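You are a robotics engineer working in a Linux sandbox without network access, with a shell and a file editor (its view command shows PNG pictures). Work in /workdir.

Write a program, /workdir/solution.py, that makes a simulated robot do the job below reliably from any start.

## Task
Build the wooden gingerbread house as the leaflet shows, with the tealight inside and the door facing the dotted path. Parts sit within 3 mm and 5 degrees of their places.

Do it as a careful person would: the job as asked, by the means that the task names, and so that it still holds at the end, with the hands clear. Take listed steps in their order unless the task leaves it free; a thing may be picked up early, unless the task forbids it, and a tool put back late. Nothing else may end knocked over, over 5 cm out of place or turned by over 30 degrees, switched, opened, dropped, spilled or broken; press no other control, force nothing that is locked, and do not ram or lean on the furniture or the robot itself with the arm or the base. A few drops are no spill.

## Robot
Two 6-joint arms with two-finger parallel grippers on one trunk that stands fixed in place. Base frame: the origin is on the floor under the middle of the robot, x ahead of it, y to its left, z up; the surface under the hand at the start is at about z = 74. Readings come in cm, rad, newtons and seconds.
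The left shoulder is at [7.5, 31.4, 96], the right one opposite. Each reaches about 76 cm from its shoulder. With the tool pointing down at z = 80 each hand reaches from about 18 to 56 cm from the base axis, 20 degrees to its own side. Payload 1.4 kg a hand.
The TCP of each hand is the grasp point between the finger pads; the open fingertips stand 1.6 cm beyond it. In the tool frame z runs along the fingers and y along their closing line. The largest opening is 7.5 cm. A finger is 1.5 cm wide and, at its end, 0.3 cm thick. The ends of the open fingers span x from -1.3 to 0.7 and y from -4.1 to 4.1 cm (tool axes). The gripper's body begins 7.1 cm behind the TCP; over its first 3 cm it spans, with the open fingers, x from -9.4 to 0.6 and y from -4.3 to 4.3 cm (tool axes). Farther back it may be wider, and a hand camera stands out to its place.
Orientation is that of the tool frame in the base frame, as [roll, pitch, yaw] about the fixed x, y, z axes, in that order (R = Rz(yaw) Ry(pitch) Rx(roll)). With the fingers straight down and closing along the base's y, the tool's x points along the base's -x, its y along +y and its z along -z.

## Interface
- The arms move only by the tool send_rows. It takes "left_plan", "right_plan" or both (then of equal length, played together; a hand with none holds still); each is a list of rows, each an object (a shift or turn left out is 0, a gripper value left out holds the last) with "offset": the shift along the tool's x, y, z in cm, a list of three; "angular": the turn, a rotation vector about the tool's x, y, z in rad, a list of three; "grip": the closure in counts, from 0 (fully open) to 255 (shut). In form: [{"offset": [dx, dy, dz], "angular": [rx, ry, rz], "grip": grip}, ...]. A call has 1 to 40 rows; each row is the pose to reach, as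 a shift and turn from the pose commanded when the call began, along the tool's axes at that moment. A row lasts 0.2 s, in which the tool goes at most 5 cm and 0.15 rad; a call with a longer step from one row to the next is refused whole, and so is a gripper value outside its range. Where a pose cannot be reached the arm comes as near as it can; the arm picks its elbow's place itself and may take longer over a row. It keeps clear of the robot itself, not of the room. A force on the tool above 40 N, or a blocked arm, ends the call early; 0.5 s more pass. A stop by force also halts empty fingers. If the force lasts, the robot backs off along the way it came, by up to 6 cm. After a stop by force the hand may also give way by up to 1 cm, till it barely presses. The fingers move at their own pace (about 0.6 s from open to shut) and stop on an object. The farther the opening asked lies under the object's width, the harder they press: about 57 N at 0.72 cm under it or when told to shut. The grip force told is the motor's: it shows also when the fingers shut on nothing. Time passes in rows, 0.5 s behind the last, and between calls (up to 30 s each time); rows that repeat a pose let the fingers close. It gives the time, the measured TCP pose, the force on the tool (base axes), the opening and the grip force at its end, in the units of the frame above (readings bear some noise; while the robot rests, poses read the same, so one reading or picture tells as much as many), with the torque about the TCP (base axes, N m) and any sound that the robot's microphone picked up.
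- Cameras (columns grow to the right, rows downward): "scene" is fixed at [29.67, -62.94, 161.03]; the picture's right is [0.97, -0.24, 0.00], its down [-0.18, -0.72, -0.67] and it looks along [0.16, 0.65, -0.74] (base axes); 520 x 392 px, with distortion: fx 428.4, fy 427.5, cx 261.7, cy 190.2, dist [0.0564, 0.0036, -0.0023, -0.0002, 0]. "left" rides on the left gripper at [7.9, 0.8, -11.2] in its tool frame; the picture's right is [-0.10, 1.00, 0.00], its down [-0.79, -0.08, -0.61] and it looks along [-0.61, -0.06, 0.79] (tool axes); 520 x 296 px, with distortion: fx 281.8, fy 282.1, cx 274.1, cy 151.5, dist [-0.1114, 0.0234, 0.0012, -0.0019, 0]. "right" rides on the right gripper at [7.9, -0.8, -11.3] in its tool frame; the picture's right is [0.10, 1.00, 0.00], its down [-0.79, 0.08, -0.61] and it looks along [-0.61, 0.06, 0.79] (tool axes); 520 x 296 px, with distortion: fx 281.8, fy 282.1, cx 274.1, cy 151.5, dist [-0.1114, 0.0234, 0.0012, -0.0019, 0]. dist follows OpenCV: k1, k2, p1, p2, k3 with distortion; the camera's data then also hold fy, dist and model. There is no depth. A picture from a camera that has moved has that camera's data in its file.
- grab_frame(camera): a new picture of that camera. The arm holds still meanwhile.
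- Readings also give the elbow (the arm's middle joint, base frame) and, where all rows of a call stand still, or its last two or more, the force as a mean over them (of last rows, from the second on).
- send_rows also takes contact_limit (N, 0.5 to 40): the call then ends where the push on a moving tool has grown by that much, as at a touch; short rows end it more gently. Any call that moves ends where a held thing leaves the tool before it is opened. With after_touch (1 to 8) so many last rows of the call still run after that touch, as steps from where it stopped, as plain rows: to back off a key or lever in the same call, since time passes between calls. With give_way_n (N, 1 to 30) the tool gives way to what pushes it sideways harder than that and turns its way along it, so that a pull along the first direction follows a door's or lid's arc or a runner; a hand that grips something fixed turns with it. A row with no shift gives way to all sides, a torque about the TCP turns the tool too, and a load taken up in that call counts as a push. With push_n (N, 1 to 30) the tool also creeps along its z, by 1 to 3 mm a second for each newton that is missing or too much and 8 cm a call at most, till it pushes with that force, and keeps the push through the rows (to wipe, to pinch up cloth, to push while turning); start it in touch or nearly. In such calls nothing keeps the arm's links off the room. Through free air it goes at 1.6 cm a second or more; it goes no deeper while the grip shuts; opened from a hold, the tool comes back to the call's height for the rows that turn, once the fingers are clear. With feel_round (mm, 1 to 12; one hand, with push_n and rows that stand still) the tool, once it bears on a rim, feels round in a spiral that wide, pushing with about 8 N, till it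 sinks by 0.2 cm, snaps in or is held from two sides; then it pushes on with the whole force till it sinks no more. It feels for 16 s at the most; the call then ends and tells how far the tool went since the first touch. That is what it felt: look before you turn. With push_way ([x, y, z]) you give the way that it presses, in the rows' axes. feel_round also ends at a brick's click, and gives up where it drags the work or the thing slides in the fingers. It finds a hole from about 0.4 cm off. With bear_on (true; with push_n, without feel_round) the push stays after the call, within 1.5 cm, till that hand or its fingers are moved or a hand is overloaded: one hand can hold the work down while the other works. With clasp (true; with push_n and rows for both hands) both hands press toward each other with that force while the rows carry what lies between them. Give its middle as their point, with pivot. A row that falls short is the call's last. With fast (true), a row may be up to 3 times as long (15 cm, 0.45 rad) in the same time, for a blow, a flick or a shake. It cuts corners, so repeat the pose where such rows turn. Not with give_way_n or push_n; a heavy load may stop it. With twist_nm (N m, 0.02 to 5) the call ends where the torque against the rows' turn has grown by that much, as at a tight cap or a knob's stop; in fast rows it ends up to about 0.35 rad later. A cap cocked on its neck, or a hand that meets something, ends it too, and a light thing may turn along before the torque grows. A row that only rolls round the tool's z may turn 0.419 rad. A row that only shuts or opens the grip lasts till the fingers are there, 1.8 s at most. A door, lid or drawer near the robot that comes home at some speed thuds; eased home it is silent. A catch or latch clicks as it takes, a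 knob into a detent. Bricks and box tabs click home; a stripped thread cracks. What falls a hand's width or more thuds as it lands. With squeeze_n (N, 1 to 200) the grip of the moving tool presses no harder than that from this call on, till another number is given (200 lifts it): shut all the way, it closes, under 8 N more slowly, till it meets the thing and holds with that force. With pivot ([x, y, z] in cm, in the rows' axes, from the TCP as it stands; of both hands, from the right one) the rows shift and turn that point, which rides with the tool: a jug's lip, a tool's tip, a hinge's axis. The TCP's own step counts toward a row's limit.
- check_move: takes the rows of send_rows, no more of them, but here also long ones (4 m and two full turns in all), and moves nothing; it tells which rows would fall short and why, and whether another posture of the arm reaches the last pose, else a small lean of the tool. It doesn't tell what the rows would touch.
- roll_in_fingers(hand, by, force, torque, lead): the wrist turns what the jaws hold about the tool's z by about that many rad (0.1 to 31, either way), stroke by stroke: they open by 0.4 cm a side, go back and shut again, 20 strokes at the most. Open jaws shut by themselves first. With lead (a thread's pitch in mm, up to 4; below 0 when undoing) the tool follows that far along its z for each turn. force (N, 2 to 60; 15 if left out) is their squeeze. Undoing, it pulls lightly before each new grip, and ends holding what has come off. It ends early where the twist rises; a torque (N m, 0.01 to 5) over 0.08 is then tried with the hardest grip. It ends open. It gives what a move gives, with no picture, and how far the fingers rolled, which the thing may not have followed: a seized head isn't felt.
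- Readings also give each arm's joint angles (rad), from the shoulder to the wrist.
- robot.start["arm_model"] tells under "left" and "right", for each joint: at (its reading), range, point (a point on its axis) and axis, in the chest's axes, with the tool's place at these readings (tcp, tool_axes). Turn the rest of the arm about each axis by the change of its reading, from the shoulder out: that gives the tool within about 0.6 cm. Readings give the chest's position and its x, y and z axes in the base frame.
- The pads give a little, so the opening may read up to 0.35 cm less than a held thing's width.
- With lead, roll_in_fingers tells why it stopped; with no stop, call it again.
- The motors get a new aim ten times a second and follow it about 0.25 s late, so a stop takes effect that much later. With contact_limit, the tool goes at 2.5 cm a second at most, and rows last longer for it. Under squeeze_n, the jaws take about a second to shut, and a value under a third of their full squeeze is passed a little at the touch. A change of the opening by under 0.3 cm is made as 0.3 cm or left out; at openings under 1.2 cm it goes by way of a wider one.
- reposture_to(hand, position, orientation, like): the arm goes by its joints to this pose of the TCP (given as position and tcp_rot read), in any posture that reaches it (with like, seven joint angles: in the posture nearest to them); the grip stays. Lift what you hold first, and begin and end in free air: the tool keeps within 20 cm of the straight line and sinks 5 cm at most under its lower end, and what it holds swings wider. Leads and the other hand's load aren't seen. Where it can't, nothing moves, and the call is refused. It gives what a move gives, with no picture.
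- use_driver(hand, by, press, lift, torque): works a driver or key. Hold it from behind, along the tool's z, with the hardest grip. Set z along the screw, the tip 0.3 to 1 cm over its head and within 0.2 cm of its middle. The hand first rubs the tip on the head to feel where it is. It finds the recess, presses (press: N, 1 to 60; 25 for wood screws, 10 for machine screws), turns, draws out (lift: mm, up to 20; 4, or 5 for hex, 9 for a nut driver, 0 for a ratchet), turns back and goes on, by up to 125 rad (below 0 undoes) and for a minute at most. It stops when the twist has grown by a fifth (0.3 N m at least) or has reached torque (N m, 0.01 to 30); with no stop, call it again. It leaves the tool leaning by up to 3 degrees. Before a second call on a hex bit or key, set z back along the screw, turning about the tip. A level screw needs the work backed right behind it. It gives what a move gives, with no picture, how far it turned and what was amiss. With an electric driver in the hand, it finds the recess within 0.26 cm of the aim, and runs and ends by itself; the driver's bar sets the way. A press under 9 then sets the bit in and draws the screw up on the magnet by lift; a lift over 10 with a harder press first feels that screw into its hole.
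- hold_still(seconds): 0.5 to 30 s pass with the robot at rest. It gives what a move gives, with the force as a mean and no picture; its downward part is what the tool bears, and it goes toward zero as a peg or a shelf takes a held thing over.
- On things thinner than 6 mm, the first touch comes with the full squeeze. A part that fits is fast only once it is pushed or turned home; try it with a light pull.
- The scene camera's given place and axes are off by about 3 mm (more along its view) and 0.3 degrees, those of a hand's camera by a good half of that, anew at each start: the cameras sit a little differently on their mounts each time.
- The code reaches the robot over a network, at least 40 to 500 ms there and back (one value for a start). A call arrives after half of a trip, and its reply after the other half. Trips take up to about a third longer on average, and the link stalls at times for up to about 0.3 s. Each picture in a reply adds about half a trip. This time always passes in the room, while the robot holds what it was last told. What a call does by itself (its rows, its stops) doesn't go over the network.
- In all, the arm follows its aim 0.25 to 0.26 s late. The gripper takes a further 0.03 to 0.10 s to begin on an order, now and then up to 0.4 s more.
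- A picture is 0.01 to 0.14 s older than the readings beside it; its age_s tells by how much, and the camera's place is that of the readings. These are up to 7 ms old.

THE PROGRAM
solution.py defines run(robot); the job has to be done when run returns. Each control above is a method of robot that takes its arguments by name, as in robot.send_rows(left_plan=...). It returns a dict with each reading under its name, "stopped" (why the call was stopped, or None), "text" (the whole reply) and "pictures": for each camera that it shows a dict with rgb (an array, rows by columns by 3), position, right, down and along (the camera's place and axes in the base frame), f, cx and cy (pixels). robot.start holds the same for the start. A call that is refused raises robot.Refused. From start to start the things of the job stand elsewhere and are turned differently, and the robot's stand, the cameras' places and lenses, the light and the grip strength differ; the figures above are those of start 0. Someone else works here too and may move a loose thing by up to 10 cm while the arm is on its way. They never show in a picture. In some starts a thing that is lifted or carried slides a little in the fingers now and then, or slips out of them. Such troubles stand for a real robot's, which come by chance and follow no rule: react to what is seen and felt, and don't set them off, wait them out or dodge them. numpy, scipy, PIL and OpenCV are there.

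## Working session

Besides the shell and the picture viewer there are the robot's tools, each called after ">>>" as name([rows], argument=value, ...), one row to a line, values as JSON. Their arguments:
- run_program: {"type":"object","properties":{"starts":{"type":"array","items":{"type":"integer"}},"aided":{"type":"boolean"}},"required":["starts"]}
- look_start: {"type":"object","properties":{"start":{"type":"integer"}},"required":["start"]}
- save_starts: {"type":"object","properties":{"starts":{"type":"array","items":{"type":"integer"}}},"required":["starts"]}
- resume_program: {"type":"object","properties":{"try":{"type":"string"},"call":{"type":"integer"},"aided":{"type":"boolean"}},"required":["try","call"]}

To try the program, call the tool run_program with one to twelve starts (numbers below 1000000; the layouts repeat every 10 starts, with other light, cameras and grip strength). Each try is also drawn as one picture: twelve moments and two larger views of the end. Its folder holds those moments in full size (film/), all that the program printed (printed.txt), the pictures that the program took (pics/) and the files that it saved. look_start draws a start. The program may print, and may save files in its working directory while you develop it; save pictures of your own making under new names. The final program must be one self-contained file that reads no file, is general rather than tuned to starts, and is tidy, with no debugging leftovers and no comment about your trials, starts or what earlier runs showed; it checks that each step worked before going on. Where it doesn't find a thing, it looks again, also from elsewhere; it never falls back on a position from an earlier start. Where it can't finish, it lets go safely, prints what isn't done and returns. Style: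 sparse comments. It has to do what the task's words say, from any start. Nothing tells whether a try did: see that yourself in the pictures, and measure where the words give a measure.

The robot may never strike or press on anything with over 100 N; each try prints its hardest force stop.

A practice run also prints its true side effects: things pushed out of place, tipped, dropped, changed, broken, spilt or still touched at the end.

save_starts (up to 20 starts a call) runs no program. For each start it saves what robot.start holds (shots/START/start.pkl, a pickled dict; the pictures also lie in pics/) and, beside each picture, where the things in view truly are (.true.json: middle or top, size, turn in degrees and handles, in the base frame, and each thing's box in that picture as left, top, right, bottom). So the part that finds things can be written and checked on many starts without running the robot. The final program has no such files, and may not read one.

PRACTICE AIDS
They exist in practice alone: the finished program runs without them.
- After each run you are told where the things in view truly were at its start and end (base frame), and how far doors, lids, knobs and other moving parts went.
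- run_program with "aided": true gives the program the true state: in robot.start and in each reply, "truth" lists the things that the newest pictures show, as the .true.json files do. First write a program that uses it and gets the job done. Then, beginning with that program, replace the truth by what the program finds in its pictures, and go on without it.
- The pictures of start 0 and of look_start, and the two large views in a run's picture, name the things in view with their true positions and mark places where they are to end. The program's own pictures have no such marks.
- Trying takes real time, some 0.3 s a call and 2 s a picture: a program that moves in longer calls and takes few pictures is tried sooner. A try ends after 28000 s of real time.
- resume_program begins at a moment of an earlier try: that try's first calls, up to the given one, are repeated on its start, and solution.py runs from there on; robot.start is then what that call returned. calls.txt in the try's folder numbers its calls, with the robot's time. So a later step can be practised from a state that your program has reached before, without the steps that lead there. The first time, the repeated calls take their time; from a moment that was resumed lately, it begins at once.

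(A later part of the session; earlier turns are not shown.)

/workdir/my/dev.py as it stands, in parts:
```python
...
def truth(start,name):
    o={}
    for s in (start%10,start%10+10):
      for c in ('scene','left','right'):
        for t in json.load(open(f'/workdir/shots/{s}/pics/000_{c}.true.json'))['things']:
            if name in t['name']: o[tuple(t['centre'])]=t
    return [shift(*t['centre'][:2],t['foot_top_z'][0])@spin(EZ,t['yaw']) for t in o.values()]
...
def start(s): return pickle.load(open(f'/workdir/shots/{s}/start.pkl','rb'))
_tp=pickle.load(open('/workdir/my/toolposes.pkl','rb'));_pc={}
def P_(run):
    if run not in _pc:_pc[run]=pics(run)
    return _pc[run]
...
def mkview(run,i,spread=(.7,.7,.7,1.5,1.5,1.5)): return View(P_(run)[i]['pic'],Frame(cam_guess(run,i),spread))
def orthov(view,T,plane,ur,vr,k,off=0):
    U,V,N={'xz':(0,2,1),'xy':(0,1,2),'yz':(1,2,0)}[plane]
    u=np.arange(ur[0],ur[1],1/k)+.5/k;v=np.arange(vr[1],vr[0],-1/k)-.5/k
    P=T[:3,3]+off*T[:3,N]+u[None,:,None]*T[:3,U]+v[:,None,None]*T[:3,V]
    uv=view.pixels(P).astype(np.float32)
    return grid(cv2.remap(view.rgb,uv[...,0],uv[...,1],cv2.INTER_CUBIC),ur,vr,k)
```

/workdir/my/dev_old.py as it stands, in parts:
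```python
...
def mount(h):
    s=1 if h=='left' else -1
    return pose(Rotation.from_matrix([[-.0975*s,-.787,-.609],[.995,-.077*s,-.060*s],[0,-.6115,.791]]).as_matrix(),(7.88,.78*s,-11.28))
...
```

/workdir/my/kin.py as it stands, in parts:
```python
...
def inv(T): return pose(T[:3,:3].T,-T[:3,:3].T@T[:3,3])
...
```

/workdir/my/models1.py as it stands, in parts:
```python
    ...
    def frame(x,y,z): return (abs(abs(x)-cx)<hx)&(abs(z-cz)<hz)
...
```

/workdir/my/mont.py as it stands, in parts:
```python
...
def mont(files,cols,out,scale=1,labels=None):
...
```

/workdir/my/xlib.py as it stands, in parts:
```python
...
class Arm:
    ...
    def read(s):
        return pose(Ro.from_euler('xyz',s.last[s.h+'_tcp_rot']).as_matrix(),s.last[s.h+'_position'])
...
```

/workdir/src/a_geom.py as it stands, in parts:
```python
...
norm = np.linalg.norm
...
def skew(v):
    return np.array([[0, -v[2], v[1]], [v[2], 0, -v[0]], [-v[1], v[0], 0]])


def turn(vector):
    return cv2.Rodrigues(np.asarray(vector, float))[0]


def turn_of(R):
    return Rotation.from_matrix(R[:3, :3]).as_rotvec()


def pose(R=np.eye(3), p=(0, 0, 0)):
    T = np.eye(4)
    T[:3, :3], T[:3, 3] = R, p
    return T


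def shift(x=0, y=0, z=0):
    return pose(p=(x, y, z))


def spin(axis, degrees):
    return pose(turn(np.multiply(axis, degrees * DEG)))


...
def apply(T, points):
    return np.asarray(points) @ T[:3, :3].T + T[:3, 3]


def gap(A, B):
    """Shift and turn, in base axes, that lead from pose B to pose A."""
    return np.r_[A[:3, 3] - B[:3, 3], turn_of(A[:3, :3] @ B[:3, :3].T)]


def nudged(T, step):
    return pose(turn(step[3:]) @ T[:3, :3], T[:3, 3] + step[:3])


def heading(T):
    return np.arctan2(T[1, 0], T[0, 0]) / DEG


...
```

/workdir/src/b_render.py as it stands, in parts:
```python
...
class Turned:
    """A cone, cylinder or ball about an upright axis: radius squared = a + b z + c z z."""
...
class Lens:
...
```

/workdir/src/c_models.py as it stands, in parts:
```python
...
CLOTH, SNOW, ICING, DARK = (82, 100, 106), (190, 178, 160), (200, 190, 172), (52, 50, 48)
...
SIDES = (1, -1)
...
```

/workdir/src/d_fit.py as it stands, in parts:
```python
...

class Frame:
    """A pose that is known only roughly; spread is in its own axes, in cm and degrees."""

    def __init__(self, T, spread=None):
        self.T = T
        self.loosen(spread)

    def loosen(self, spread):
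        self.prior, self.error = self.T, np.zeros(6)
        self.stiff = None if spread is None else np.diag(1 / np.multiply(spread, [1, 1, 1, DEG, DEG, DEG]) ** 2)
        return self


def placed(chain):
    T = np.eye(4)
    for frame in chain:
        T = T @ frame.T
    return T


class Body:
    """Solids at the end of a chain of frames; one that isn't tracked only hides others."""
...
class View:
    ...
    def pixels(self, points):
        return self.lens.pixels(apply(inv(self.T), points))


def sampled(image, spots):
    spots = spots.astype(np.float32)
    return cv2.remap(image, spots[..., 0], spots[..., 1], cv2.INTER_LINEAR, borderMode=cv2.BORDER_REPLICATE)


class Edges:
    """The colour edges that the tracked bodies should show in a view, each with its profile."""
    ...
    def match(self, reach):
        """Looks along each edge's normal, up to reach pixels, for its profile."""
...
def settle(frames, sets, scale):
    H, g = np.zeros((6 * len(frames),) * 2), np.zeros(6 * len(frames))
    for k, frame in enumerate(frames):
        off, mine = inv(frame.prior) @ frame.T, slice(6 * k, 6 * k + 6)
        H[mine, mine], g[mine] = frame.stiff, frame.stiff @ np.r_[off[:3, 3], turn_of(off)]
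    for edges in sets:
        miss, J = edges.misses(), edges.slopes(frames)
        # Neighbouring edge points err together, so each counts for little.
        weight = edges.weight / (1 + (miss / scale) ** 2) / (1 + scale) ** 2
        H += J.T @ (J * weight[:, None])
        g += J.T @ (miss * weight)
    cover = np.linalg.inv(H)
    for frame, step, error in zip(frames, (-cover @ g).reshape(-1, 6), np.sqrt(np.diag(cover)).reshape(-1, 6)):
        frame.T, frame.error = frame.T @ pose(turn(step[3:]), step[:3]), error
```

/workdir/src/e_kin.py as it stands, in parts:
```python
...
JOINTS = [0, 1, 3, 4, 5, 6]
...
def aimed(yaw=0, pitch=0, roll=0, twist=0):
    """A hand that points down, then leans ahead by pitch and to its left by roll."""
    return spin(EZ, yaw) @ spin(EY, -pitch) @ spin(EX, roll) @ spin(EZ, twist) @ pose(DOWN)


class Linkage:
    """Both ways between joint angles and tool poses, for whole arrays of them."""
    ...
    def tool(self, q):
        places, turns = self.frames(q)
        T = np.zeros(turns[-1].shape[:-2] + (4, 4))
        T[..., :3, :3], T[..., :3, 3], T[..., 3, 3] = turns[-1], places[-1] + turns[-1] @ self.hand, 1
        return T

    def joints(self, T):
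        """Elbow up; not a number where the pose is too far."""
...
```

```bash
cd /workdir; cat >> my/dev.py <<'E'
NAMES={'base':'base','holder':'holder','tealight':'tealight','side wall':'side wall','window gable':'window gable','door gable':'door gable','roof panel':'roof','ridge bar':'ridge','chimney':'chimney','fir':'fir','lamp post':'lamp'}
def truths(s):
    out=[]
    for k,n in NAMES.items():
        Ts=[];[Ts.append(T) for T in truth(s,n) if all(norm(T[:3,3]-U[:3,3])>1 for U in Ts)]
        out+=[(k,T@shift(0,2.75) if k=='base' else T) for T in Ts]
    return out
E
cat > /tmp/t2.py <<'E'
exec(open('/workdir/my/dev.py').read())
def coarse(view,bodies,R=20):
    E=Edges(view,bodies)
    if not len(E.owner): return 0
    sh=np.array(list(itertools.product(np.arange(-R,R+1,2.),repeat=2)))
    k=np.random.default_rng(0).permutation(len(E.owner))[:250]
    a=sampled(view.tones,E.spot[k][None]+sh[:,None]+2*E.normal[k])-sampled(view.tones,E.spot[k][None]+sh[:,None]-2*E.normal[k])
    t=E.profile[k,-3]-E.profile[k,2];t/=norm(t,axis=1)[:,None]+.1
    sc=np.clip((a*t).sum(2)/np.sqrt((a*a).sum(2)+.03),0,1)**2
    s=sh[sc.mean(1).argmax()];f=view.lens.K[0,0]
    view.chain[-1].T=view.chain[-1].T@pose(turn([s[1]/f,-s[0]/f,0]))
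out={}
for r,s,n in (('007_start7',7,36),('007_start2',2,34)):
    B=[Body(SHAPES[k],Frame(T,(.04,.04,.002,.002,.002,.3) if k not in('side wall','door gable','window gable') else (.05,.05,.002,.3,.01,.3))) for k,T in truths(s)]
    V=[]
    for i in range(n):
        v=mkview(r,i);h=P_(r)[i]['h']
        F=[Body(M,v.chain[0],Frame(inv(_tp[r,h])@shift(0,sg*3.75)),tracked=False) for M,sg in zip(FINGERS,SIDES)]
        B0=[Body(b.solids,Frame(b.T)) for b in B]
        coarse(v,B0+F);fit([v],B0+F);V.append((v,F,h))
    for it in range(2):
        sets=[Edges(v,B+F) for v,F,h in V];sets=[E for E in sets if len(E.owner)]
        frames=[b.chain[0] for b in B]+[v.chain[0] for v,F,h in V]
        for reach in (3,2):
            for E in sets:E.match(reach)
            for sc in(1,.5,.4): settle(frames,sets,sc)
    for i,(v,F,h) in enumerate(V):
        e=P_(r)[i];out[r,i]=dict(T=v.T@inv(_tp[r,h]),err=v.chain[0].error,h=h,R=e['T'],qc=e['qc'],q=e['q'])
    print(np.array([v.chain[0].error for v,F,h in V]).max(1))
pickle.dump(out,open('my/tp2.pkl','wb'))
E
export OMP_NUM_THREADS=1 OPENBLAS_NUM_THREADS=1; time python3 /tmp/t2.py
cat > /tmp/t3.py <<'E'
exec(open('/workdir/my/dev.py').read())
from scipy.optimize import least_squares
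D=pickle.load(open('my/tp2.pkl','rb'))
def model(K,q,th,use,sg):
    p={k:(th[6*i:6*i+6] if k in use else np.zeros(6)) for i,k in enumerate('jtbslw')}
    pl,tu=K.frames(q);T=K.tool(q)
    rad=lambda a,b:np.hypot(*(a-K.foot)[:2])-np.hypot(*(b-K.foot)[:2])
    tip=.5*(T[:3,3]+pl[4]);m=np.array([0,rad(tip,pl[1])+.6*rad(pl[2],pl[1])+.7*rad(pl[3],pl[1]),rad(tip,pl[2])+.5*rad(pl[3],pl[2]),rad(tip,pl[3]),0,0])/40
    T=K.tool(q+p['j']*.04+p['s']*m*.03+p['l']*.004*sg)
    T=T@nudged(np.eye(4),p['t']*[.6,.6,.6,.04,.04,.04])
    T=nudged(T,p['w']*[.5,.5,.5,.04,.04,.04])
    B=shift(*K.foot)@nudged(np.eye(4),p['b']*[.3,.3,.3,.01,.01,.01])@shift(*-K.foot)
    return B@T
for r,s in (('007_start7',7),('007_start2',2)):
  for h in('left','right'):
    K=Linkage(start(s),h);E=[v for k,v in D.items() if k[0]==r and v['h']==h and v['err'][:3].max()<.06]
    print(r,h,len(E))
    for use in ('j','t','w','js','jt','jb','jw','tw','jsl','jtl','jwl','twl','jtsl','jtsbl','jtswl'):
        def res(th): return np.concatenate([gap(e['T'],model(K,e['q'],th,use,np.clip((e['qc']-e['q'])/.007,-1,1)))/[.1,.1,.1,.004,.004,.004] for e in E]+[th])
        x=least_squares(res,np.zeros(36));R=x.fun[:-36].reshape(-1,6)
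        print('  %-6s pos %.2f mm rot %.2f mrad'%(use,np.sqrt((R[:,:3]**2).mean()),4*np.sqrt((R[:,3:]**2).mean())),' '.join(k+str(x.x[6*i:6*i+6].round(1)) for i,k in enumerate('jtbslw') if k in use) if use in('j','t','w','jwl','jtsl') else '')
E
python3 /tmp/t3.py
```

```text
[0.03 0.03 0.03 0.05 0.04 0.03 0.03 0.03 0.04 0.04 0.05 0.03 0.05 0.08 0.07 0.04 0.04 0.09 0.04 0.04 0.03 0.06 0.04 0.07 0.05 0.05 0.05 0.06 0.06 0.08 0.04 0.04 0.09
 0.4  0.21 0.48]
[0.03 0.03 0.03 0.04 0.03 0.03 0.03 0.03 0.04 0.04 0.04 0.06 0.08 0.04 0.05 0.06 0.04 0.04 0.03 0.06 0.04 0.07 0.06 0.07 0.05 0.07 0.08 0.07 0.03 0.03 0.06 0.49 0.37
 0.47]
007_start7 left 16
  j      pos 2.26 mm rot 6.88 mrad j[ 0.3 -0.8  1.1 -1.2  0.4  0. ]
  t      pos 1.60 mm rot 9.57 mrad t[ 0.  -0.4 -0.4 -0.2 -1.   0.3]
  w      pos 1.51 mm rot 6.64 mrad w[-0.3 -0.5  0.4  0.1 -1.  -0.2]
  js     pos 1.63 mm rot 6.18 mrad 
  jt     pos 1.56 mm rot 6.52 mrad 
  jb     pos 0.96 mm rot 5.79 mrad 
  jw     pos 1.00 mm rot 5.78 mrad 
  tw     pos 1.38 mm rot 6.63 mrad 
  jsl    pos 1.41 mm rot 5.39 mrad 
  jtl    pos 1.32 mm rot 5.19 mrad 
  jwl    pos 0.91 mm rot 3.51 mrad j[-0.   0.1 -0.1 -0.5  0.  -0.2] l[-0.6 -0.3 -0.6  0.6 -0.1  1.2] w[-1.4 -0.3  0.6  0.2 -0.6 -0. ]
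  twl    pos 1.15 mm rot 3.81 mrad 
  jtsl   pos 1.10 mm rot 4.74 mrad j[ 0.2 -1.3  0.6 -0.7  0.4 -0. ] t[ 0.6 -0.2  0.2 -0.  -0.2  0.1] s[ 0.   0.5 -0.2  0.3 -0.   0. ] l[-0.3 -0.6 -0.9  0.1  0.1  1.1]
  jtsbl  pos 0.63 mm rot 3.37 mrad 
  jtswl  pos 0.83 mm rot 3.26 mrad 
007_start7 right 10
  j      pos 1.48 mm rot 7.38 mrad j[ 0.4 -0.2  0.3 -0.4  1.  -0.4]
  t      pos 1.20 mm rot 15.54 mrad t[-0.1  0.1 -0.   0.6 -0.5 -0.8]
  w      pos 1.17 mm rot 8.79 mrad w[-0.1  0.1  0.1 -0.9 -0.7  0.6]
  js     pos 1.32 mm rot 6.50 mrad 
  jt     pos 1.30 mm rot 7.31 mrad 
  jb     pos 1.07 mm rot 5.90 mrad 
  jw     pos 1.10 mm rot 5.84 mrad 
  tw     pos 0.96 mm rot 7.77 mrad 
  jsl    pos 0.94 mm rot 5.27 mrad 
  jtl    pos 0.90 mm rot 5.24 mrad 
  jwl    pos 0.85 mm rot 3.90 mrad j[ 0.3  0.1 -0.2  0.1  0.8 -0.4] l[-1.1  0.4  0.5  0.9 -0.4  0.8] w[-0.2  0.2  0.1 -0.1 -0.4  0. ]
  twl    pos 0.82 mm rot 5.93 mrad 
  jtsl   pos 0.85 mm rot 4.77 mrad j[ 0.3 -0.7  0.3 -0.3  0.9 -0.2] t[-0.  -0.   0.3  0.2 -0.1 -0.2] s[0.  0.2 0.1 0.7 0.  0. ] l[-1.   0.3  0.7  1.6 -0.8  0.9]
  jtsbl  pos 0.69 mm rot 3.04 mrad 
  jtswl  pos 0.78 mm rot 3.25 mrad 
007_start2 left 14
  j      pos 2.82 mm rot 4.40 mrad j[ 0.6 -1.3  1.9 -2.   1.1  0.5]
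  t      pos 2.53 mm rot 13.99 mrad t[-0.  -0.6 -0.6 -0.8 -1.5  0.1]
  w      pos 2.40 mm rot 10.16 mrad w[-0.4 -0.7  0.7  0.5 -1.7  0.1]
  js     pos 2.33 mm rot 5.29 mrad 
  jt     pos 2.11 mm rot 3.89 mrad 
  jb     pos 0.69 mm rot 2.33 mrad 
  jw     pos 0.74 mm rot 2.26 mrad 
  tw     pos 2.06 mm rot 9.12 mrad 
  jsl    pos 2.19 mm rot 5.50 mrad 
  jtl    pos 1.96 mm rot 4.12 mrad 
  jwl    pos 0.69 mm rot 1.68 mrad j[ 0.2  0.2 -0.2 -1.   1.   0.2] l[-0.5 -0.   0.1  0.1 -0.3  0.2] w[-2.6 -0.4  0.8 -0.1 -0.5 -0. ]
  twl    pos 1.72 mm rot 7.55 mrad 
  jtsl   pos 1.65 mm rot 3.76 mrad j[ 0.5 -1.8  1.3 -1.1  1.1  0.2] t[ 1.1 -0.3  0.2  0.1 -0.3 -0.2] s[-0.   0.7 -1.   1.7  0.   0. ] l[-0.3 -0.2 -0.3 -0.3 -0.2  0.3]
  jtsbl  pos 0.54 mm rot 1.57 mrad 
  jtswl  pos 0.59 mm rot 1.40 mrad 
007_start2 right 9
  j      pos 1.49 mm rot 4.22 mrad j[-0.4 -0.3  0.5 -0.3 -0.9  1.1]
  t      pos 1.91 mm rot 10.09 mrad t[ 0.3 -0.  -0.2 -0.6  0.1  1.5]
  w      pos 1.68 mm rot 10.87 mrad w[-0.4 -0.3  0.   1.1  0.2 -1.1]
  js     pos 1.11 mm rot 3.16 mrad 
  jt     pos 1.21 mm rot 4.18 mrad 
  jb     pos 0.95 mm rot 3.30 mrad 
  jw     pos 0.76 mm rot 3.07 mrad 
  tw     pos 1.17 mm rot 6.48 mrad 
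  jsl    pos 0.87 mm rot 2.89 mrad 
  jtl    pos 0.99 mm rot 3.37 mrad 
  jwl    pos 0.54 mm rot 2.27 mrad j[-0.3  0.1  0.2 -0.2 -1.   1.3] l[-0.7 -0.2  0.   0.8 -0.4  0. ] w[ 0.  -0.8  0.7 -0.  -0.4  0.1]
  twl    pos 0.71 mm rot 5.92 mrad 
  jtsl   pos 0.76 mm rot 2.53 mrad j[-0.4 -0.9 -0.1 -0.2 -0.7  0.6] t[ 0.1  0.2  0.1 -0.2 -0.   0.5] s[-0.   0.3  0.9 -0.4 -0.  -0. ] l[-0.7 -0.9 -0.6 -0.2 -0.1 -0. ]
  jtsbl  pos 0.38 mm rot 1.61 mrad 
  jtswl  pos 0.35 mm rot 1.51 mrad 
real	0m25.293s
user	0m24.893s
sys	0m0.460s
```

```bash
cd /workdir; cat > my/x6.py <<'E'
import pickle
def run(robot):
    h='left';K=Linkage(robot.start,h);S={'r':robot.start};log=[]
    def read():
        r=S['r'];return np.array(r[h+'_joint angles'])[JOINTS]
    T=pose(Rotation.from_euler('xyz',robot.start[h+'_tcp_rot']).as_matrix(),robot.start[h+'_position'])
    S['r']=robot.reposture_to(hand=h,position=list(T[:3,3]),orientation=list(robot.start[h+'_tcp_rot']),like=list(robot.start[h+'_joint angles']))
    S['aim']=K.joints(T)
    def send(Q,**info):
        A=inv(K.tool(S['aim']));q0=read();a0=S['aim']
        rows=[dict(offset=list(D[:3,3]),angular=list(turn_of(D))) for D in A@K.tool(np.array(Q))]
        S['r']=robot.send_rows(**{h+'_plan':rows});S['aim']=np.array(Q[-1])
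        log.append(dict(Q=np.array(Q),q0=q0,a0=a0,q=read(),t=S['r']['time_s'],f=S['r'][h+'_force'],**info))
        if S['r']['stopped'] or any('reach' in k for k in S['r']): print(S['r']['text'][:300])
    rng=np.random.default_rng(1)
    lead=np.array([.008,.027,.014,.014,.012,.011])
    try:
        for T in (shift(54,8,91)@aimed(-25,38),shift(42,22,86)@aimed(-10,20)):
            g=K.joints(T);send(np.linspace(S['aim'],g,20)[1:],kind='far')
            for n in range(220):
                q=read();d=rng.choice([3,5,8,12,20,35],6)*1e-3*np.where(rng.random(6)<.5+(g-q)/.08,1,-1)*(rng.random(6)<.6)
                mode=n%4;s=np.sign(d)*lead
                if mode==0: Q=[q+d+s]*2
                if mode==1: Q=[q+d+s]*3+[q+d]
                if mode==2: Q=[q+s+d*k/4 for k in range(5)]+[q+d+s,q+d]
                if mode==3: Q=[q+d+s*1.6,q+d+s*.7,q+d]
                send(Q,kind=mode,d=d)
    finally:
        pickle.dump(log,open('log.pkl','wb'))
E
cat src/a_geom.py src/e_kin.py my/x6.py > solution.py
```

```text
(no output)
```

>>> run_program(starts=[0], aided=true)

```text
start 0: the program crashed; ended at 19 s after 10 calls; force stops 0; side effects: none; picture: runs/010_start0/film.png
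truly, at the start (base frame, cm): snowy house base middle [57.7, 2.4, 77.8], turned -84.0 degrees; door gable middle [59.1, 37.8, 81.0], turned -82.0 degrees; window gable middle [60.6, 26.3, 81.0], turned -82.0 degrees; side wall middle [54.3, 37.2, 77.9], turned -82.0 degrees; side wall middle [55.8, 25.7, 77.9], turned -82.0 degrees; roof panel middle [51.6, -17.4, 75.2], turned -88.0 degrees; roof panel middle [51.2, -29.5, 75.2], turned -91.0 degrees; ridge bar middle [67.7, -17.9, 75.2], turned -12.0 degrees; chimney middle [62.7, -34.8, 75.6], turned -100.0 degrees; battery tealight middle [42.5, 11.2, 75.8], turned -110.0 degrees; wooden fir middle [36.4, 19.5, 77.1], turned -61.0 degrees; wooden fir middle [44.5, 29.1, 77.1], turned -108.0 degrees; striped lamp post middle [49.1, 35.9, 77.1], turned -84.0 degrees; slotted wall holder middle [57.4, 31.8, 75.1], turned -82.0 degrees
truly, at the end (base frame, cm): snowy house base middle [57.7, 2.4, 77.8], turned -84.0 degrees; door gable middle [59.1, 37.8, 81.0], turned -82.0 degrees; window gable middle [60.6, 26.3, 81.0], turned -82.0 degrees; side wall middle [54.3, 37.2, 77.9], turned -82.0 degrees; side wall middle [55.8, 25.7, 77.9], turned -82.0 degrees; roof panel middle [51.6, -17.4, 75.2], turned -88.0 degrees; roof panel middle [51.2, -29.5, 75.2], turned -91.0 degrees; ridge bar middle [67.7, -17.9, 75.2], turned -12.0 degrees; chimney middle [62.7, -34.8, 75.6], turned -100.0 degrees; battery tealight middle [42.5, 11.2, 75.8], turned -110.0 degrees; wooden fir middle [36.4, 19.5, 77.1], turned -61.0 degrees; wooden fir middle [44.5, 29.1, 77.1], turned -108.0 degrees; striped lamp post middle [49.1, 35.9, 77.1], turned -84.0 degrees; slotted wall holder middle [57.4, 31.8, 75.1], turned -82.0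 degrees; house leaflet middle [83.0, 11.2, 87.3], turned -87.0 degrees
Traceback (most recent call last):
  File "solution.py", line 170, in run
    send(Q,kind=mode,d=d)
    ~~~~^^^^^^^^^^^^^^^^^
  File "solution.py", line 155, in send
    S['r']=robot.send_rows(**{h+'_plan':rows});S['aim']=np.array(Q[-1])
           ~~~~~~~~~~~~~~~^^^^^^^^^^^^^^^^^^^^
Refused: row 1 steps farther than a row can; nothing moved
```

```bash
cd /workdir; python3 - <<'E'
s=open('my/x6.py').read()
s=s.replace("        A=inv(K.tool(S['aim']))","""        P=[S['aim']]
        for q in Q:
            e=gap(K.tool(q),K.tool(P[-1]));n=int(max(norm(e[:3])/4.7,norm(e[3:])/.14))+1;P+=list(np.linspace(P[-1],q,n+1)[1:])
        Q=P[1:]
        A=inv(K.tool(S['aim']))""")
open('my/x6.py','w').write(s)
E
cat src/a_geom.py src/e_kin.py my/x6.py > solution.py
```

```text
(no output)
```

>>> run_program(starts=[0], aided=true)

```text
start 0: the program ran to its end; ended at 784 s after 443 calls; force stops 0; side effects: none; picture: runs/011_start0/film.png
truly, at the start (base frame, cm): snowy house base middle [57.7, 2.4, 77.8], turned -84.0 degrees; door gable middle [59.1, 37.8, 81.0], turned -82.0 degrees; window gable middle [60.6, 26.3, 81.0], turned -82.0 degrees; side wall middle [54.3, 37.2, 77.9], turned -82.0 degrees; side wall middle [55.8, 25.7, 77.9], turned -82.0 degrees; roof panel middle [51.6, -17.4, 75.2], turned -88.0 degrees; roof panel middle [51.2, -29.5, 75.2], turned -91.0 degrees; ridge bar middle [67.7, -17.9, 75.2], turned -12.0 degrees; chimney middle [62.7, -34.8, 75.6], turned -100.0 degrees; battery tealight middle [42.5, 11.2, 75.8], turned -110.0 degrees; wooden fir middle [36.4, 19.5, 77.1], turned -61.0 degrees; wooden fir middle [44.5, 29.1, 77.1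], turned -108.0 degrees; striped lamp post middle [49.1, 35.9, 77.1], turned -84.0 degrees; slotted wall holder middle [57.4, 31.8, 75.1], turned -82.0 degrees
truly, at the end (base frame, cm): snowy house base middle [57.7, 2.4, 77.8], turned -84.0 degrees; door gable middle [59.1, 37.8, 81.0], turned -82.0 degrees; window gable middle [60.6, 26.3, 81.0], turned -82.0 degrees; side wall middle [54.3, 37.2, 77.9], turned -82.0 degrees; side wall middle [55.8, 25.7, 77.9], turned -82.0 degrees; roof panel middle [51.6, -17.4, 75.2], turned -88.0 degrees; roof panel middle [51.2, -29.5, 75.2], turned -91.0 degrees; ridge bar middle [67.7, -17.9, 75.2], turned -12.0 degrees; chimney middle [62.7, -34.8, 75.6], turned -100.0 degrees; battery tealight middle [42.5, 11.2, 75.8], turned -110.0 degrees; wooden fir middle [36.4, 19.5, 77.1], turned -61.0 degrees; wooden fir middle [44.5, 29.1, 77.1], turned -108.0 degrees; striped lamp post middle [49.1, 35.9, 77.1], turned -84.0 degrees; slotted wall holder middle [57.4, 31.8, 75.1], turned -82.0 degrees; house leaflet middle [83.0, 11.2, 87.3], turned -87.0 degrees
```

```bash
cd /workdir; cat > /tmp/t1.py <<'E'
exec(open('/workdir/my/dev.py').read())
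L=[e for e in pickle.load(open('runs/011_start0/log.pkl','rb')) if e['kind']!='far']
np.set_printoptions(precision=1)
for half in (0,1):
  for mode in range(4):
    E=[e for e in L[220*half:220*half+220] if e['kind']==mode];d=np.array([e['d'] for e in E])*1e3;g=np.array([e['q']-e['q0'] for e in E])*1e3
    print('pose',half,'mode',mode)
    for j in range(6):
        e=g[:,j]-d[:,j];f=lambda m:'%5.1f±%3.1f'%(e[m].mean(),e[m].std())
        print('   j%d'%(j+1),'still',f(d[:,j]==0),' small+',f((d[:,j]>0)&(d[:,j]<10)),'big+',f(d[:,j]>10),' small-',f((d[:,j]<0)&(d[:,j]>-10)),'big-',f(d[:,j]<-10))
E
python3 /tmp/t1.py
```

```text
pose 0 mode 0
   j1 still   0.2±1.0  small+   2.3±0.9 big+   4.7±1.6  small-  -1.7±1.4 big-  -3.7±2.1
   j2 still  -0.1±0.9  small+   2.4±2.5 big+   6.3±2.2  small-   0.5±3.0 big-  -3.8±3.7
   j3 still  -1.0±1.3  small+  -0.9±3.4 big+   7.0±5.8  small-   4.2±4.1 big-   6.0±6.7
   j4 still   0.4±1.6  small+   3.1±2.9 big+  -2.7±3.0  small-   1.3±3.1 big-   3.6±3.1
   j5 still   0.1±1.1  small+   2.2±1.9 big+   0.3±2.3  small-  -1.1±2.7 big-   0.5±2.0
   j6 still  -0.1±0.9  small+   0.5±3.2 big+  -1.5±1.9  small-   1.2±2.3 big-   1.6±2.5
pose 0 mode 1
   j1 still   0.1±1.4  small+   0.8±1.3 big+   2.7±1.6  small-   1.0±1.1 big-  -0.5±1.0
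   j2 still   0.0±0.9  small+   1.4±2.7 big+   2.5±2.6  small-   0.5±2.3 big-  -0.3±3.3
   j3 still   0.4±1.3  small+   3.0±3.3 big+   1.1±5.6  small-   3.2±3.1 big-   7.9±4.0
   j4 still  -0.1±1.8  small+   0.8±4.1 big+  -0.3±0.8  small-   1.6±2.4 big-   4.0±5.4
   j5 still   0.1±1.1  small+  -0.1±2.1 big+   0.1±2.2  small-   0.8±1.3 big-   2.4±1.6
   j6 still   0.1±1.1  small+  -0.8±1.7 big+  -1.5±1.7  small-   1.3±1.8 big-   2.6±2.3
pose 0 mode 2
   j1 still   0.3±0.8  small+  -0.7±0.4 big+   0.7±1.0  small-   1.0±1.2 big-   1.8±1.0
   j2 still   0.1±0.8  small+   2.4±0.7 big+   0.0±1.0  small-   1.0±1.8 big-   0.9±2.8
   j3 still   0.2±1.0  small+   1.2±2.6 big+   2.6±5.7  small-   2.7±2.1 big-   6.4±3.6
   j4 still   0.2±0.9  small+   1.0±2.8 big+  -0.7±2.9  small-   1.5±2.3 big-   3.7±4.0
   j5 still   0.0±1.2  small+   1.4±1.8 big+  -2.0±1.9  small-   1.1±2.0 big-   3.7±2.0
   j6 still  -0.0±0.7  small+  -1.3±1.5 big+  -2.5±1.2  small-   1.6±1.6 big-   4.1±2.2
pose 0 mode 3
   j1 still   0.3±0.7  small+  -0.2±1.1 big+   0.4±1.2  small-   1.0±0.8 big-   0.4±1.1
   j2 still   0.2±0.7  small+   4.7±2.4 big+   7.8±4.8  small-  -3.3±4.2 big-  -0.8±2.2
   j3 still   0.3±1.1  small+   4.6±3.4 big+   2.5±7.5  small-   3.6±2.1 big-   8.1±4.1
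   j4 still   0.1±0.8  small+   1.7±2.5 big+  -1.6±2.2  small-  -0.4±3.7 big-   5.3±2.7
   j5 still   0.2±0.9  small+   1.4±1.6 big+  -2.6±2.3  small-  -0.2±2.4 big-   3.1±2.7
   j6 still  -0.1±0.3  small+  -1.0±1.0 big+  -3.1±2.0  small-   0.5±1.8 big-   3.9±1.6
pose 1 mode 0
   j1 still   0.3±1.0  small+   2.0±1.4 big+   3.4±2.4  small-  -1.7±1.8 big-  -2.2±1.7
   j2 still  -0.1±0.7  small+   7.2±2.0 big+   8.0±2.6  small-  -7.3±1.3 big- -11.2±2.2
   j3 still   0.3±1.3  small+   4.1±3.9 big+   2.1±3.8  small-   3.5±2.3 big-   5.3±3.7
   j4 still  -0.4±1.2  small+   1.3±2.9 big+   1.4±3.0  small-   0.8±2.9 big-   1.8±3.7
   j5 still   0.5±1.0  small+   2.1±1.8 big+  -0.3±3.0  small-   0.4±2.1 big-   2.3±1.7
   j6 still   0.0±0.7  small+   0.5±1.3 big+  -2.5±2.4  small-  -0.7±2.2 big-   2.9±1.4
pose 1 mode 1
   j1 still   0.4±1.5  small+   0.1±1.1 big+   0.2±0.7  small-   1.9±1.1 big-   0.3±1.2
   j2 still  -0.1±1.2  small+   5.5±2.7 big+   6.8±1.7  small-  -8.1±2.0 big-  -9.0±3.4
   j3 still   0.0±1.2  small+   3.0±0.0 big+   2.0±2.1  small-   4.1±2.8 big-   6.3±4.1
   j4 still   0.5±1.2  small+   3.6±2.6 big+   2.1±4.1  small-  -1.1±3.0 big-   3.1±2.9
   j5 still   0.6±1.8  small+  -0.6±2.0 big+  -1.9±1.4  small-   0.8±1.7 big-   2.4±2.2
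   j6 still   0.4±1.3  small+  -0.0±1.9 big+  -2.4±1.9  small-   1.3±1.2 big-   2.1±1.5
pose 1 mode 2
   j1 still  -0.3±1.2  small+  -0.3±0.7 big+  -0.5±0.6  small-   1.4±1.6 big-   1.6±1.0
   j2 still  -0.1±0.7  small+   5.4±1.7 big+   4.9±1.9  small-  -7.2±2.2 big-  -5.1±1.2
   j3 still  -0.0±0.2  small+   5.8±2.4 big+   3.7±1.2  small-   3.7±1.5 big-   6.0±3.5
   j4 still   0.2±0.7  small+   3.4±2.9 big+   0.0±3.6  small-  -0.7±0.7 big-   1.3±2.8
   j5 still  -0.3±0.9  small+  -0.6±1.8 big+  -2.2±1.9  small-  -0.9±2.0 big-   3.2±2.3
   j6 still  -0.2±1.0  small+   0.2±1.1 big+  -3.4±2.0  small-   1.7±1.7 big-   1.7±2.2
pose 1 mode 3
   j1 still   0.4±1.3  small+  -0.4±0.5 big+   0.4±1.8  small-   0.9±1.4 big-   0.5±1.8
   j2 still  -0.1±0.5  small+   9.4±1.0 big+  10.1±2.1  small- -10.6±2.0 big- -10.4±2.0
   j3 still   0.1±0.7  small+   4.8±2.4 big+   3.0±4.0  small-   2.7±2.1 big-   4.8±4.0
   j4 still   0.4±0.9  small+   3.8±2.4 big+   0.4±2.5  small-  -0.7±1.9 big-   2.6±4.0
   j5 still  -0.0±1.1  small+   0.9±1.2 big+  -1.8±1.1  small-  -0.5±1.4 big-   3.1±2.9
   j6 still   0.1±0.9  small+  -0.9±2.4 big+  -3.8±1.9  small-   1.6±1.9 big-   4.3±1.3
```

```bash
cd /workdir; cat > /tmp/t1.py <<'E'
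exec(open('/workdir/my/dev.py').read())
D=pickle.load(open('my/tp2.pkl','rb'));ims=[];lab=[]
for r,s,idx in (('007_start7',7,(13,14,15,17,18,21)),('007_start2',2,(12,13,15,16,18,19))):
  for i in idx:
    v=View(P_(r)[i]['pic'],Frame(D[r,i]['T']@_tp[r,D[r,i]['h']]))
    for G in truth(s,'gable')[:2]:
        p=apply(G,[0,0,11]);c=v.T[:3,3]-p;u=v.pixels(p)
        if not(15<u[0]<505 and 15<u[1]<280): continue
        az=np.arctan2(c[1],c[0])/DEG
        ims.append(orthov(v,shift(*G[:3,3])@spin(EZ,az+90),'xz',(-1.5,1.5),(9,13),52));lab.append('%d'%((az-heading(G)+90+180)%360-180))
mont(ims,10,'my/a.png',1,lab)
for s in range(20): st=start(s);print(st['chest position'],end='')
E
python3 /tmp/t1.py
```

```text
[0.01, 0.0, 95.99][0.0, -0.0, 96.01][-0.0, -0.01, 96.02][-0.01, -0.0, 96.01][0.0, 0.0, 95.98][0.02, 0.01, 95.99][-0.0, 0.0, 95.98][0.0, -0.0, 96.0][-0.01, 0.01, 96.0][-0.01, 0.01, 96.0][0.0, 0.01, 96.0][-0.0, 0.0, 95.98][0.0, -0.0, 96.02][0.02, -0.01, 96.0][-0.01, -0.0, 95.97][0.01, -0.02, 96.0][-0.0, 0.01, 96.01][0.0, -0.03, 95.99][0.02, -0.0, 95.98][-0.01, 0.02, 96.0]
```

View /workdir/my/a.png

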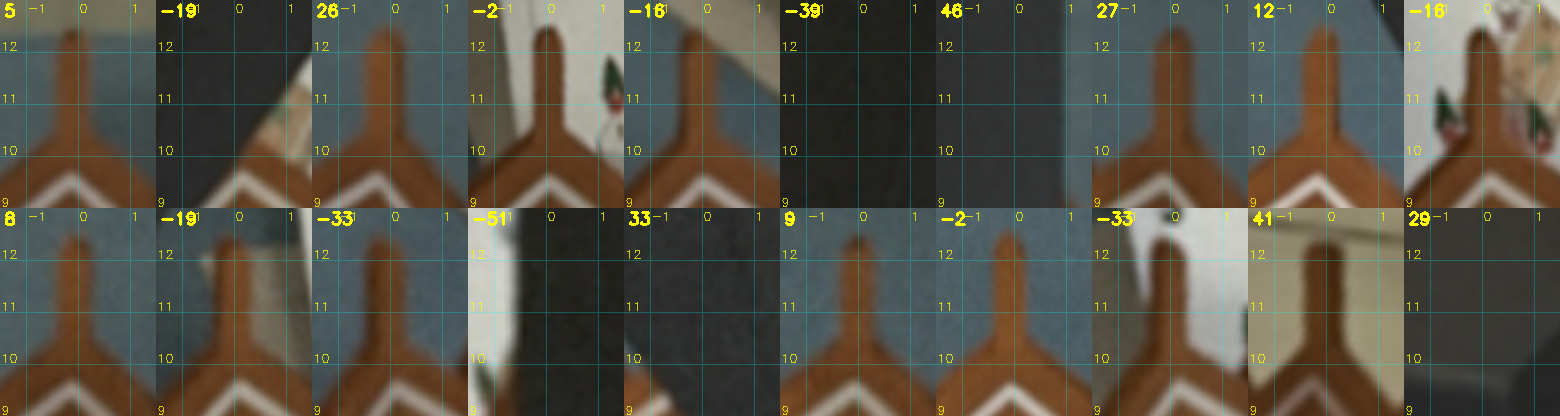

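```bash
cd /workdir; cat >> src/c_models.py <<'E'
WRIST = [box((-9.4, .7), (-4.3, 4.3), (-10, -7.1), DARK), Turned(-20, -10, 2.9, 2.9, DARK, at=(-4.4, 0))]
KNUCKLES = [[box((-9.4, .6), (0, side * 2.3), (-7.1, -4.6), DARK)] for side in SIDES]


def hand_balls(width, lens):
    """Centres and radii of balls that fill the hand, in the tool's axes."""
    balls = [(x, y, -8.5, 1.6) for x in np.linspace(-8, -.8, 4) for y in np.linspace(-2.9, 2.9, 4)]
    balls += [(-4.4, 0, -12, 3.1), (-4.4, 0, -16.6, 3.6), (1.5, 0, -12.5, 1.2), (4.5, 0, -12.5, 1.2)]
    balls += [(*apply(lens, (0, 0, -1.2)), 1.9)]
    for side in SIDES:
        balls += [(x, side * (width / 2 + 1.15), -5.8, 1.3) for x in np.linspace(-8.2, -.6, 5)]
        for z in (1.44, 1.05, .55, -.1, -.8, -1.6, -2.4, -3.2, -4):
            back, inner, outer = (np.interp(z, (-4.6, -1.03, 1.6), column)
                                  for column in ((-6.15, -2.87, -.65), (.55, .06, 0), (2.23, .77, .29)))
            r = (outer - inner) / 2
            count = int((.55 - back - 2 * r) / max(1.8 * r, .5)) + 2
            balls += [(x, side * (width / 2 + inner + r), z, r) for x in np.linspace(back + r, .55 - r, count)]
    return np.array(balls)
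E
cat > src/f_arm.py <<'E'


# ---------------------------------------------------------------- moving one arm

class Trouble(Exception):
    """A step did not work."""


def eased(count):
    t = np.arange(1, count + 1) / count
    return (t * t * (3 - 2 * t) + t) / 2


def camera_pose(picture):
    R = np.transpose([picture['right'], picture['down'], picture['along']])
    return pose(Rotation.from_matrix(R).as_matrix(), picture['position'])


class Arm:
    """Moves by joint readings, leads the joints' friction, and learns where the hand truly is."""

    FRICTION = np.array([.008, .025, .014, .014, .013, .013])
    PLAY = .003
    # Errors of the readings: six joint zeros, a shift of the arm, and a passing error at the hand.
    PASSING = np.r_[np.full(3, .08), np.full(3, .004)] ** 2

    def __init__(self, robot, side):
        self.robot, self.side, self.linkage = robot, side, Linkage(robot.start, side)
        self.drag, self.sag = self.FRICTION.copy(), np.array([0, 0, -.003, -.001, 0, 0])
        self.bias, self.doubt = np.zeros(15), np.diag(np.r_[np.full(6, .035 ** 2), np.full(3, 1.), self.PASSING])
        self.q, self.slack, self.held = None, 0, None
        self.read(robot.start)
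        self.lens = Lens.of(robot.start['pictures'][side])
        self.mount = Frame(inv(self.reading) @ camera_pose(robot.start['pictures'][side]))
        self.tool = Frame(self.T)
        usual = self.slopes(self.linkage.joints(shift(*self.linkage.foot[:2]) @ shift(35, 0, 88) @ aimed()))[:3]
        gain = self.doubt @ usual.T @ np.linalg.inv(usual @ self.doubt @ usual.T + .8 ** 2 * np.eye(3))
        self.doubt -= gain @ usual @ self.doubt
        self.anchor()

    def read(self, reply):
        q = np.array(reply[self.side + '_joint angles'])[JOINTS]
        self.reading = pose(Rotation.from_euler('xyz', reply[self.side + '_tcp_rot']).as_matrix(),
                            reply[self.side + '_position'])
        if self.q is not None:
            self.slack = np.clip(self.slack + self.q[0] - q[0], -self.PLAY, self.PLAY)
            kept = np.exp(-norm(q - self.q) / .3)
            fade = np.r_[np.ones(9), np.full(6, kept)]
            self.bias *= fade
            self.doubt = self.doubt * np.outer(fade, fade) + np.diag(np.r_[np.zeros(9), self.PASSING * (1 - kept ** 2)])
        self.q, self.width, self.reply = q, reply[self.side + '_width'], reply

    def anchor(self):
        """Sets the commanded pose, which a stop leaves unknown, to where the hand is."""
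        self.aim = self.q
        T = self.linkage.tool(self.aim)
        self.read(self.robot.reposture_to(hand=self.side, position=T[:3, 3].tolist(),
                                          orientation=Rotation.from_matrix(T[:3, :3]).as_euler('xyz').tolist(),
                                          like=list(self.reply[self.side + '_joint angles'])))

    @property
    def T(self):
        return self.pose_at(self.q)

    def zeros(self):
        return self.bias[:6] + np.r_[self.slack, np.zeros(5)]

    def pose_at(self, q):
        return shift(*self.bias[6:9]) @ self.linkage.tool(q + self.zeros()) @ nudged(np.eye(4), self.bias[9:])

    def joints_for(self, T):
        return self.linkage.joints(shift(*-self.bias[6:9]) @ T @ inv(nudged(np.eye(4), self.bias[9:]))) - self.zeros()

    def ease(self, q):
        """How far, in rad, the joints stay from their limits and the elbow from being straight."""
        low, high = self.linkage.range.T
        room = np.minimum(np.minimum(q - low, high - q).min(-1) - .05, (q[..., 2] - .5) / 2)
        return np.where(np.isnan(room), -1, room)

    def slopes(self, q):
        """How the errors of the readings shift and turn the hand, in its own axes."""
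        back = np.kron(np.eye(2), self.pose_at(q)[:3, :3].T)
        return np.c_[back @ self.linkage.slopes(q + self.zeros()), back[:, :3], np.eye(6)]

    def expect(self):
        H = self.slopes(self.q)
        self.tool.T = self.T
        self.tool.loosen(H @ self.doubt @ H.T + np.diag(self.PASSING / 4))

    def learn(self):
        gain = self.doubt @ self.slopes(self.q).T @ self.tool.stiff
        self.bias += gain @ self.tool.moved()
        self.doubt -= gain @ (np.linalg.inv(self.tool.stiff) - self.tool.cover) @ gain.T

    def balls(self, q, width):
        """The hand's balls, followed by those of the arm's links."""
        hand, T = hand_balls(width, self.mount.T), self.pose_at(q)
        places = np.moveaxis(self.linkage.frames(q + self.zeros())[0], 0, -2) + self.bias[6:9]
        blend = np.array([np.interp(np.arange(1, 4.1, .2), range(5), row) for row in np.eye(5)]).T
        centres = [hand[:, :3] @ np.swapaxes(T[..., :3, :3], -1, -2) + T[..., None, :3, 3], blend @ places]
        return np.concatenate(centres, -2), np.r_[hand[:, 3], np.full(len(blend), 4.5)]

    def send(self, aims, **row):
        path = [self.aim]
        for aim in aims:
            step = gap(*self.linkage.tool(np.array([aim, path[-1]])))
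            path += list(np.linspace(path[-1], aim, int(max(norm(step[:3]) / 4.5, norm(step[3:]) / .14)) + 2)[1:])
        for first in range(1, len(path), 40):
            piece = np.array(path[first:first + 40])
            rows = [dict(offset=T[:3, 3].tolist(), angular=turn_of(T).tolist(), **row)
                    for T in inv(self.linkage.tool(self.aim)) @ self.linkage.tool(piece)]
            self.read(self.robot.send_rows(**{self.side + '_plan': rows}))
            self.aim = piece[-1]
            if self.reply['stopped'] or any('out of reach' in key for key in self.reply):
                why = self.reply['stopped'] or 'the move fell short'
                self.anchor()
                raise Trouble(f'{self.side} arm: {why}')

    def follow(self, path, free=True):
        """Leads each joint along the path by its friction, then lets it rest in the middle of that band."""
        path = np.vstack([self.q, path])
        steps = np.diff(path, axis=0)
        way = np.sign(steps) * (abs(steps).sum(0) > .001)
        lead = self.sag + way * self.drag
        aims = path[1:] + lead
        self.send([path[0] + lead[0], *aims, aims[-1], aims[-1], path[-1] + self.sag])
        if free:
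            short = np.clip(path[-1] - self.q, -.012, .012) * abs(way[-1])
            self.drag = np.clip(self.drag + .35 * short * way[-1], .4 * self.FRICTION, 1.7 * self.FRICTION)
            self.sag = np.clip(self.sag + .15 * short, -.6 * self.FRICTION, .6 * self.FRICTION)

    def travel(self, stops, pace=3.):
        """Goes by its joints through these joint readings, at so many cm a row."""
        path = [self.q]
        for q in stops:
            step = gap(self.pose_at(q), self.pose_at(path[-1]))
            count = int(max(norm(step[:3]), 30 * norm(step[3:])) / pace) + 2
            path += list(path[-1] + (q - path[-1]) * eased(count)[:, None])
        self.follow(path[1:])

    def slide(self, goal, pace=.6, free=True):
        """Goes in a straight line."""
        T = self.T
        step = gap(goal, T)
        count = int(max(norm(step[:3]), 20 * norm(step[3:])) / pace) + 3
        path = self.joints_for(np.array([nudged(T, step * t) for t in eased(count)]))
        if self.ease(path).min() < min(-.05, self.ease(self.q) - .01):
            raise Trouble(f'{self.side} arm: too far')
        self.follow(path, free)

    def nudge(self, riding, goal, tolerance, free=True):
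        """Brings a pose that rides with the hand to the goal. Each joint that moves adds some scatter,
        so only those move that are worth it; tolerance is in the goal's axes, in cm and degrees."""
        J = self.linkage.slopes(self.q + self.zeros())
        J[:3] -= skew(riding[:3, 3] - self.T[:3, 3]) @ J[3:]
        scale = np.kron(np.eye(2), goal[:3, :3].T) / np.multiply(tolerance, [1, 1, 1, DEG, DEG, DEG])[:, None]
        J, wish = scale @ J, scale @ gap(goal, riding)
        scatter = (np.array([.0014, .0016, .003, .0025, .002, .002]) * norm(J, axis=0)) ** 2
        choices = []
        for moving in np.array(list(itertools.product((0, 1), repeat=6))):
            A = J * moving
            step = np.linalg.solve(A.T @ A + 60 * np.eye(6), A.T @ wish)
            choices.append((norm(wish - A @ step) ** 2 + 60 * step @ step + scatter @ moving, step))
        step = min(choices, key=lambda choice: choice[0])[1]
        if not step.any():
            return False
        step[0] += self.slack + self.PLAY * np.sign(step[0]) if step[0] else 0
        if self.ease(self.q + step) < min(-.06, self.ease(self.q) - .01):
            raise Trouble(f'{self.side} arm: too far')
        count = int(abs(step).max() / .008) + 4
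        self.follow(np.linspace(self.q, self.q + step, count + 1)[1:], free)
        return True

    def jaws(self, width):
        self.send([self.aim] * 3, grip=int(np.clip(round(255 * (1 - width / 7.5)), 0, 255)))
E
python3 - <<'E'
s=open('/workdir/src/d_fit.py').read()
a=s.index('class Frame:');b=s.index('def placed')
s=s[:a]+'''class Frame:
    """A pose that may be known only roughly."""

    def __init__(self, T, spread=None):
        self.T = T
        self.loosen(spread)

    def loosen(self, spread):
        """Spread is in the frame's own axes: six sizes in cm and degrees, a covariance, or none."""
        if np.ndim(spread) == 1:
            spread = np.diag(np.multiply(spread, [1, 1, 1, DEG, DEG, DEG]) ** 2)
        self.prior, self.cover, self.stiff = self.T, spread, None if spread is None else np.linalg.inv(spread)

    def moved(self):
        off = inv(self.prior) @ self.T
        return np.r_[off[:3, 3], turn_of(off)]


'''+s[b:]
s=s.replace('''        off, mine = inv(frame.prior) @ frame.T, slice(6 * k, 6 * k + 6)
        H[mine, mine], g[mine] = frame.stiff, frame.stiff @ np.r_[off[:3, 3], turn_of(off)]
''','''        mine = slice(6 * k, 6 * k + 6)
        H[mine, mine], g[mine] = frame.stiff, frame.stiff @ frame.moved()
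''')
a=s.index('    for frame, step, error in zip')
s=s[:a]+'''    for k, (frame, step) in enumerate(zip(frames, (-cover @ g).reshape(-1, 6))):
        frame.T, frame.cover = frame.T @ pose(turn(step[3:]), step[:3]), cover[6 * k:6 * k + 6, 6 * k:6 * k + 6]
'''
open('/workdir/src/d_fit.py','w').write(s)
E
```

```text
(no output)
```

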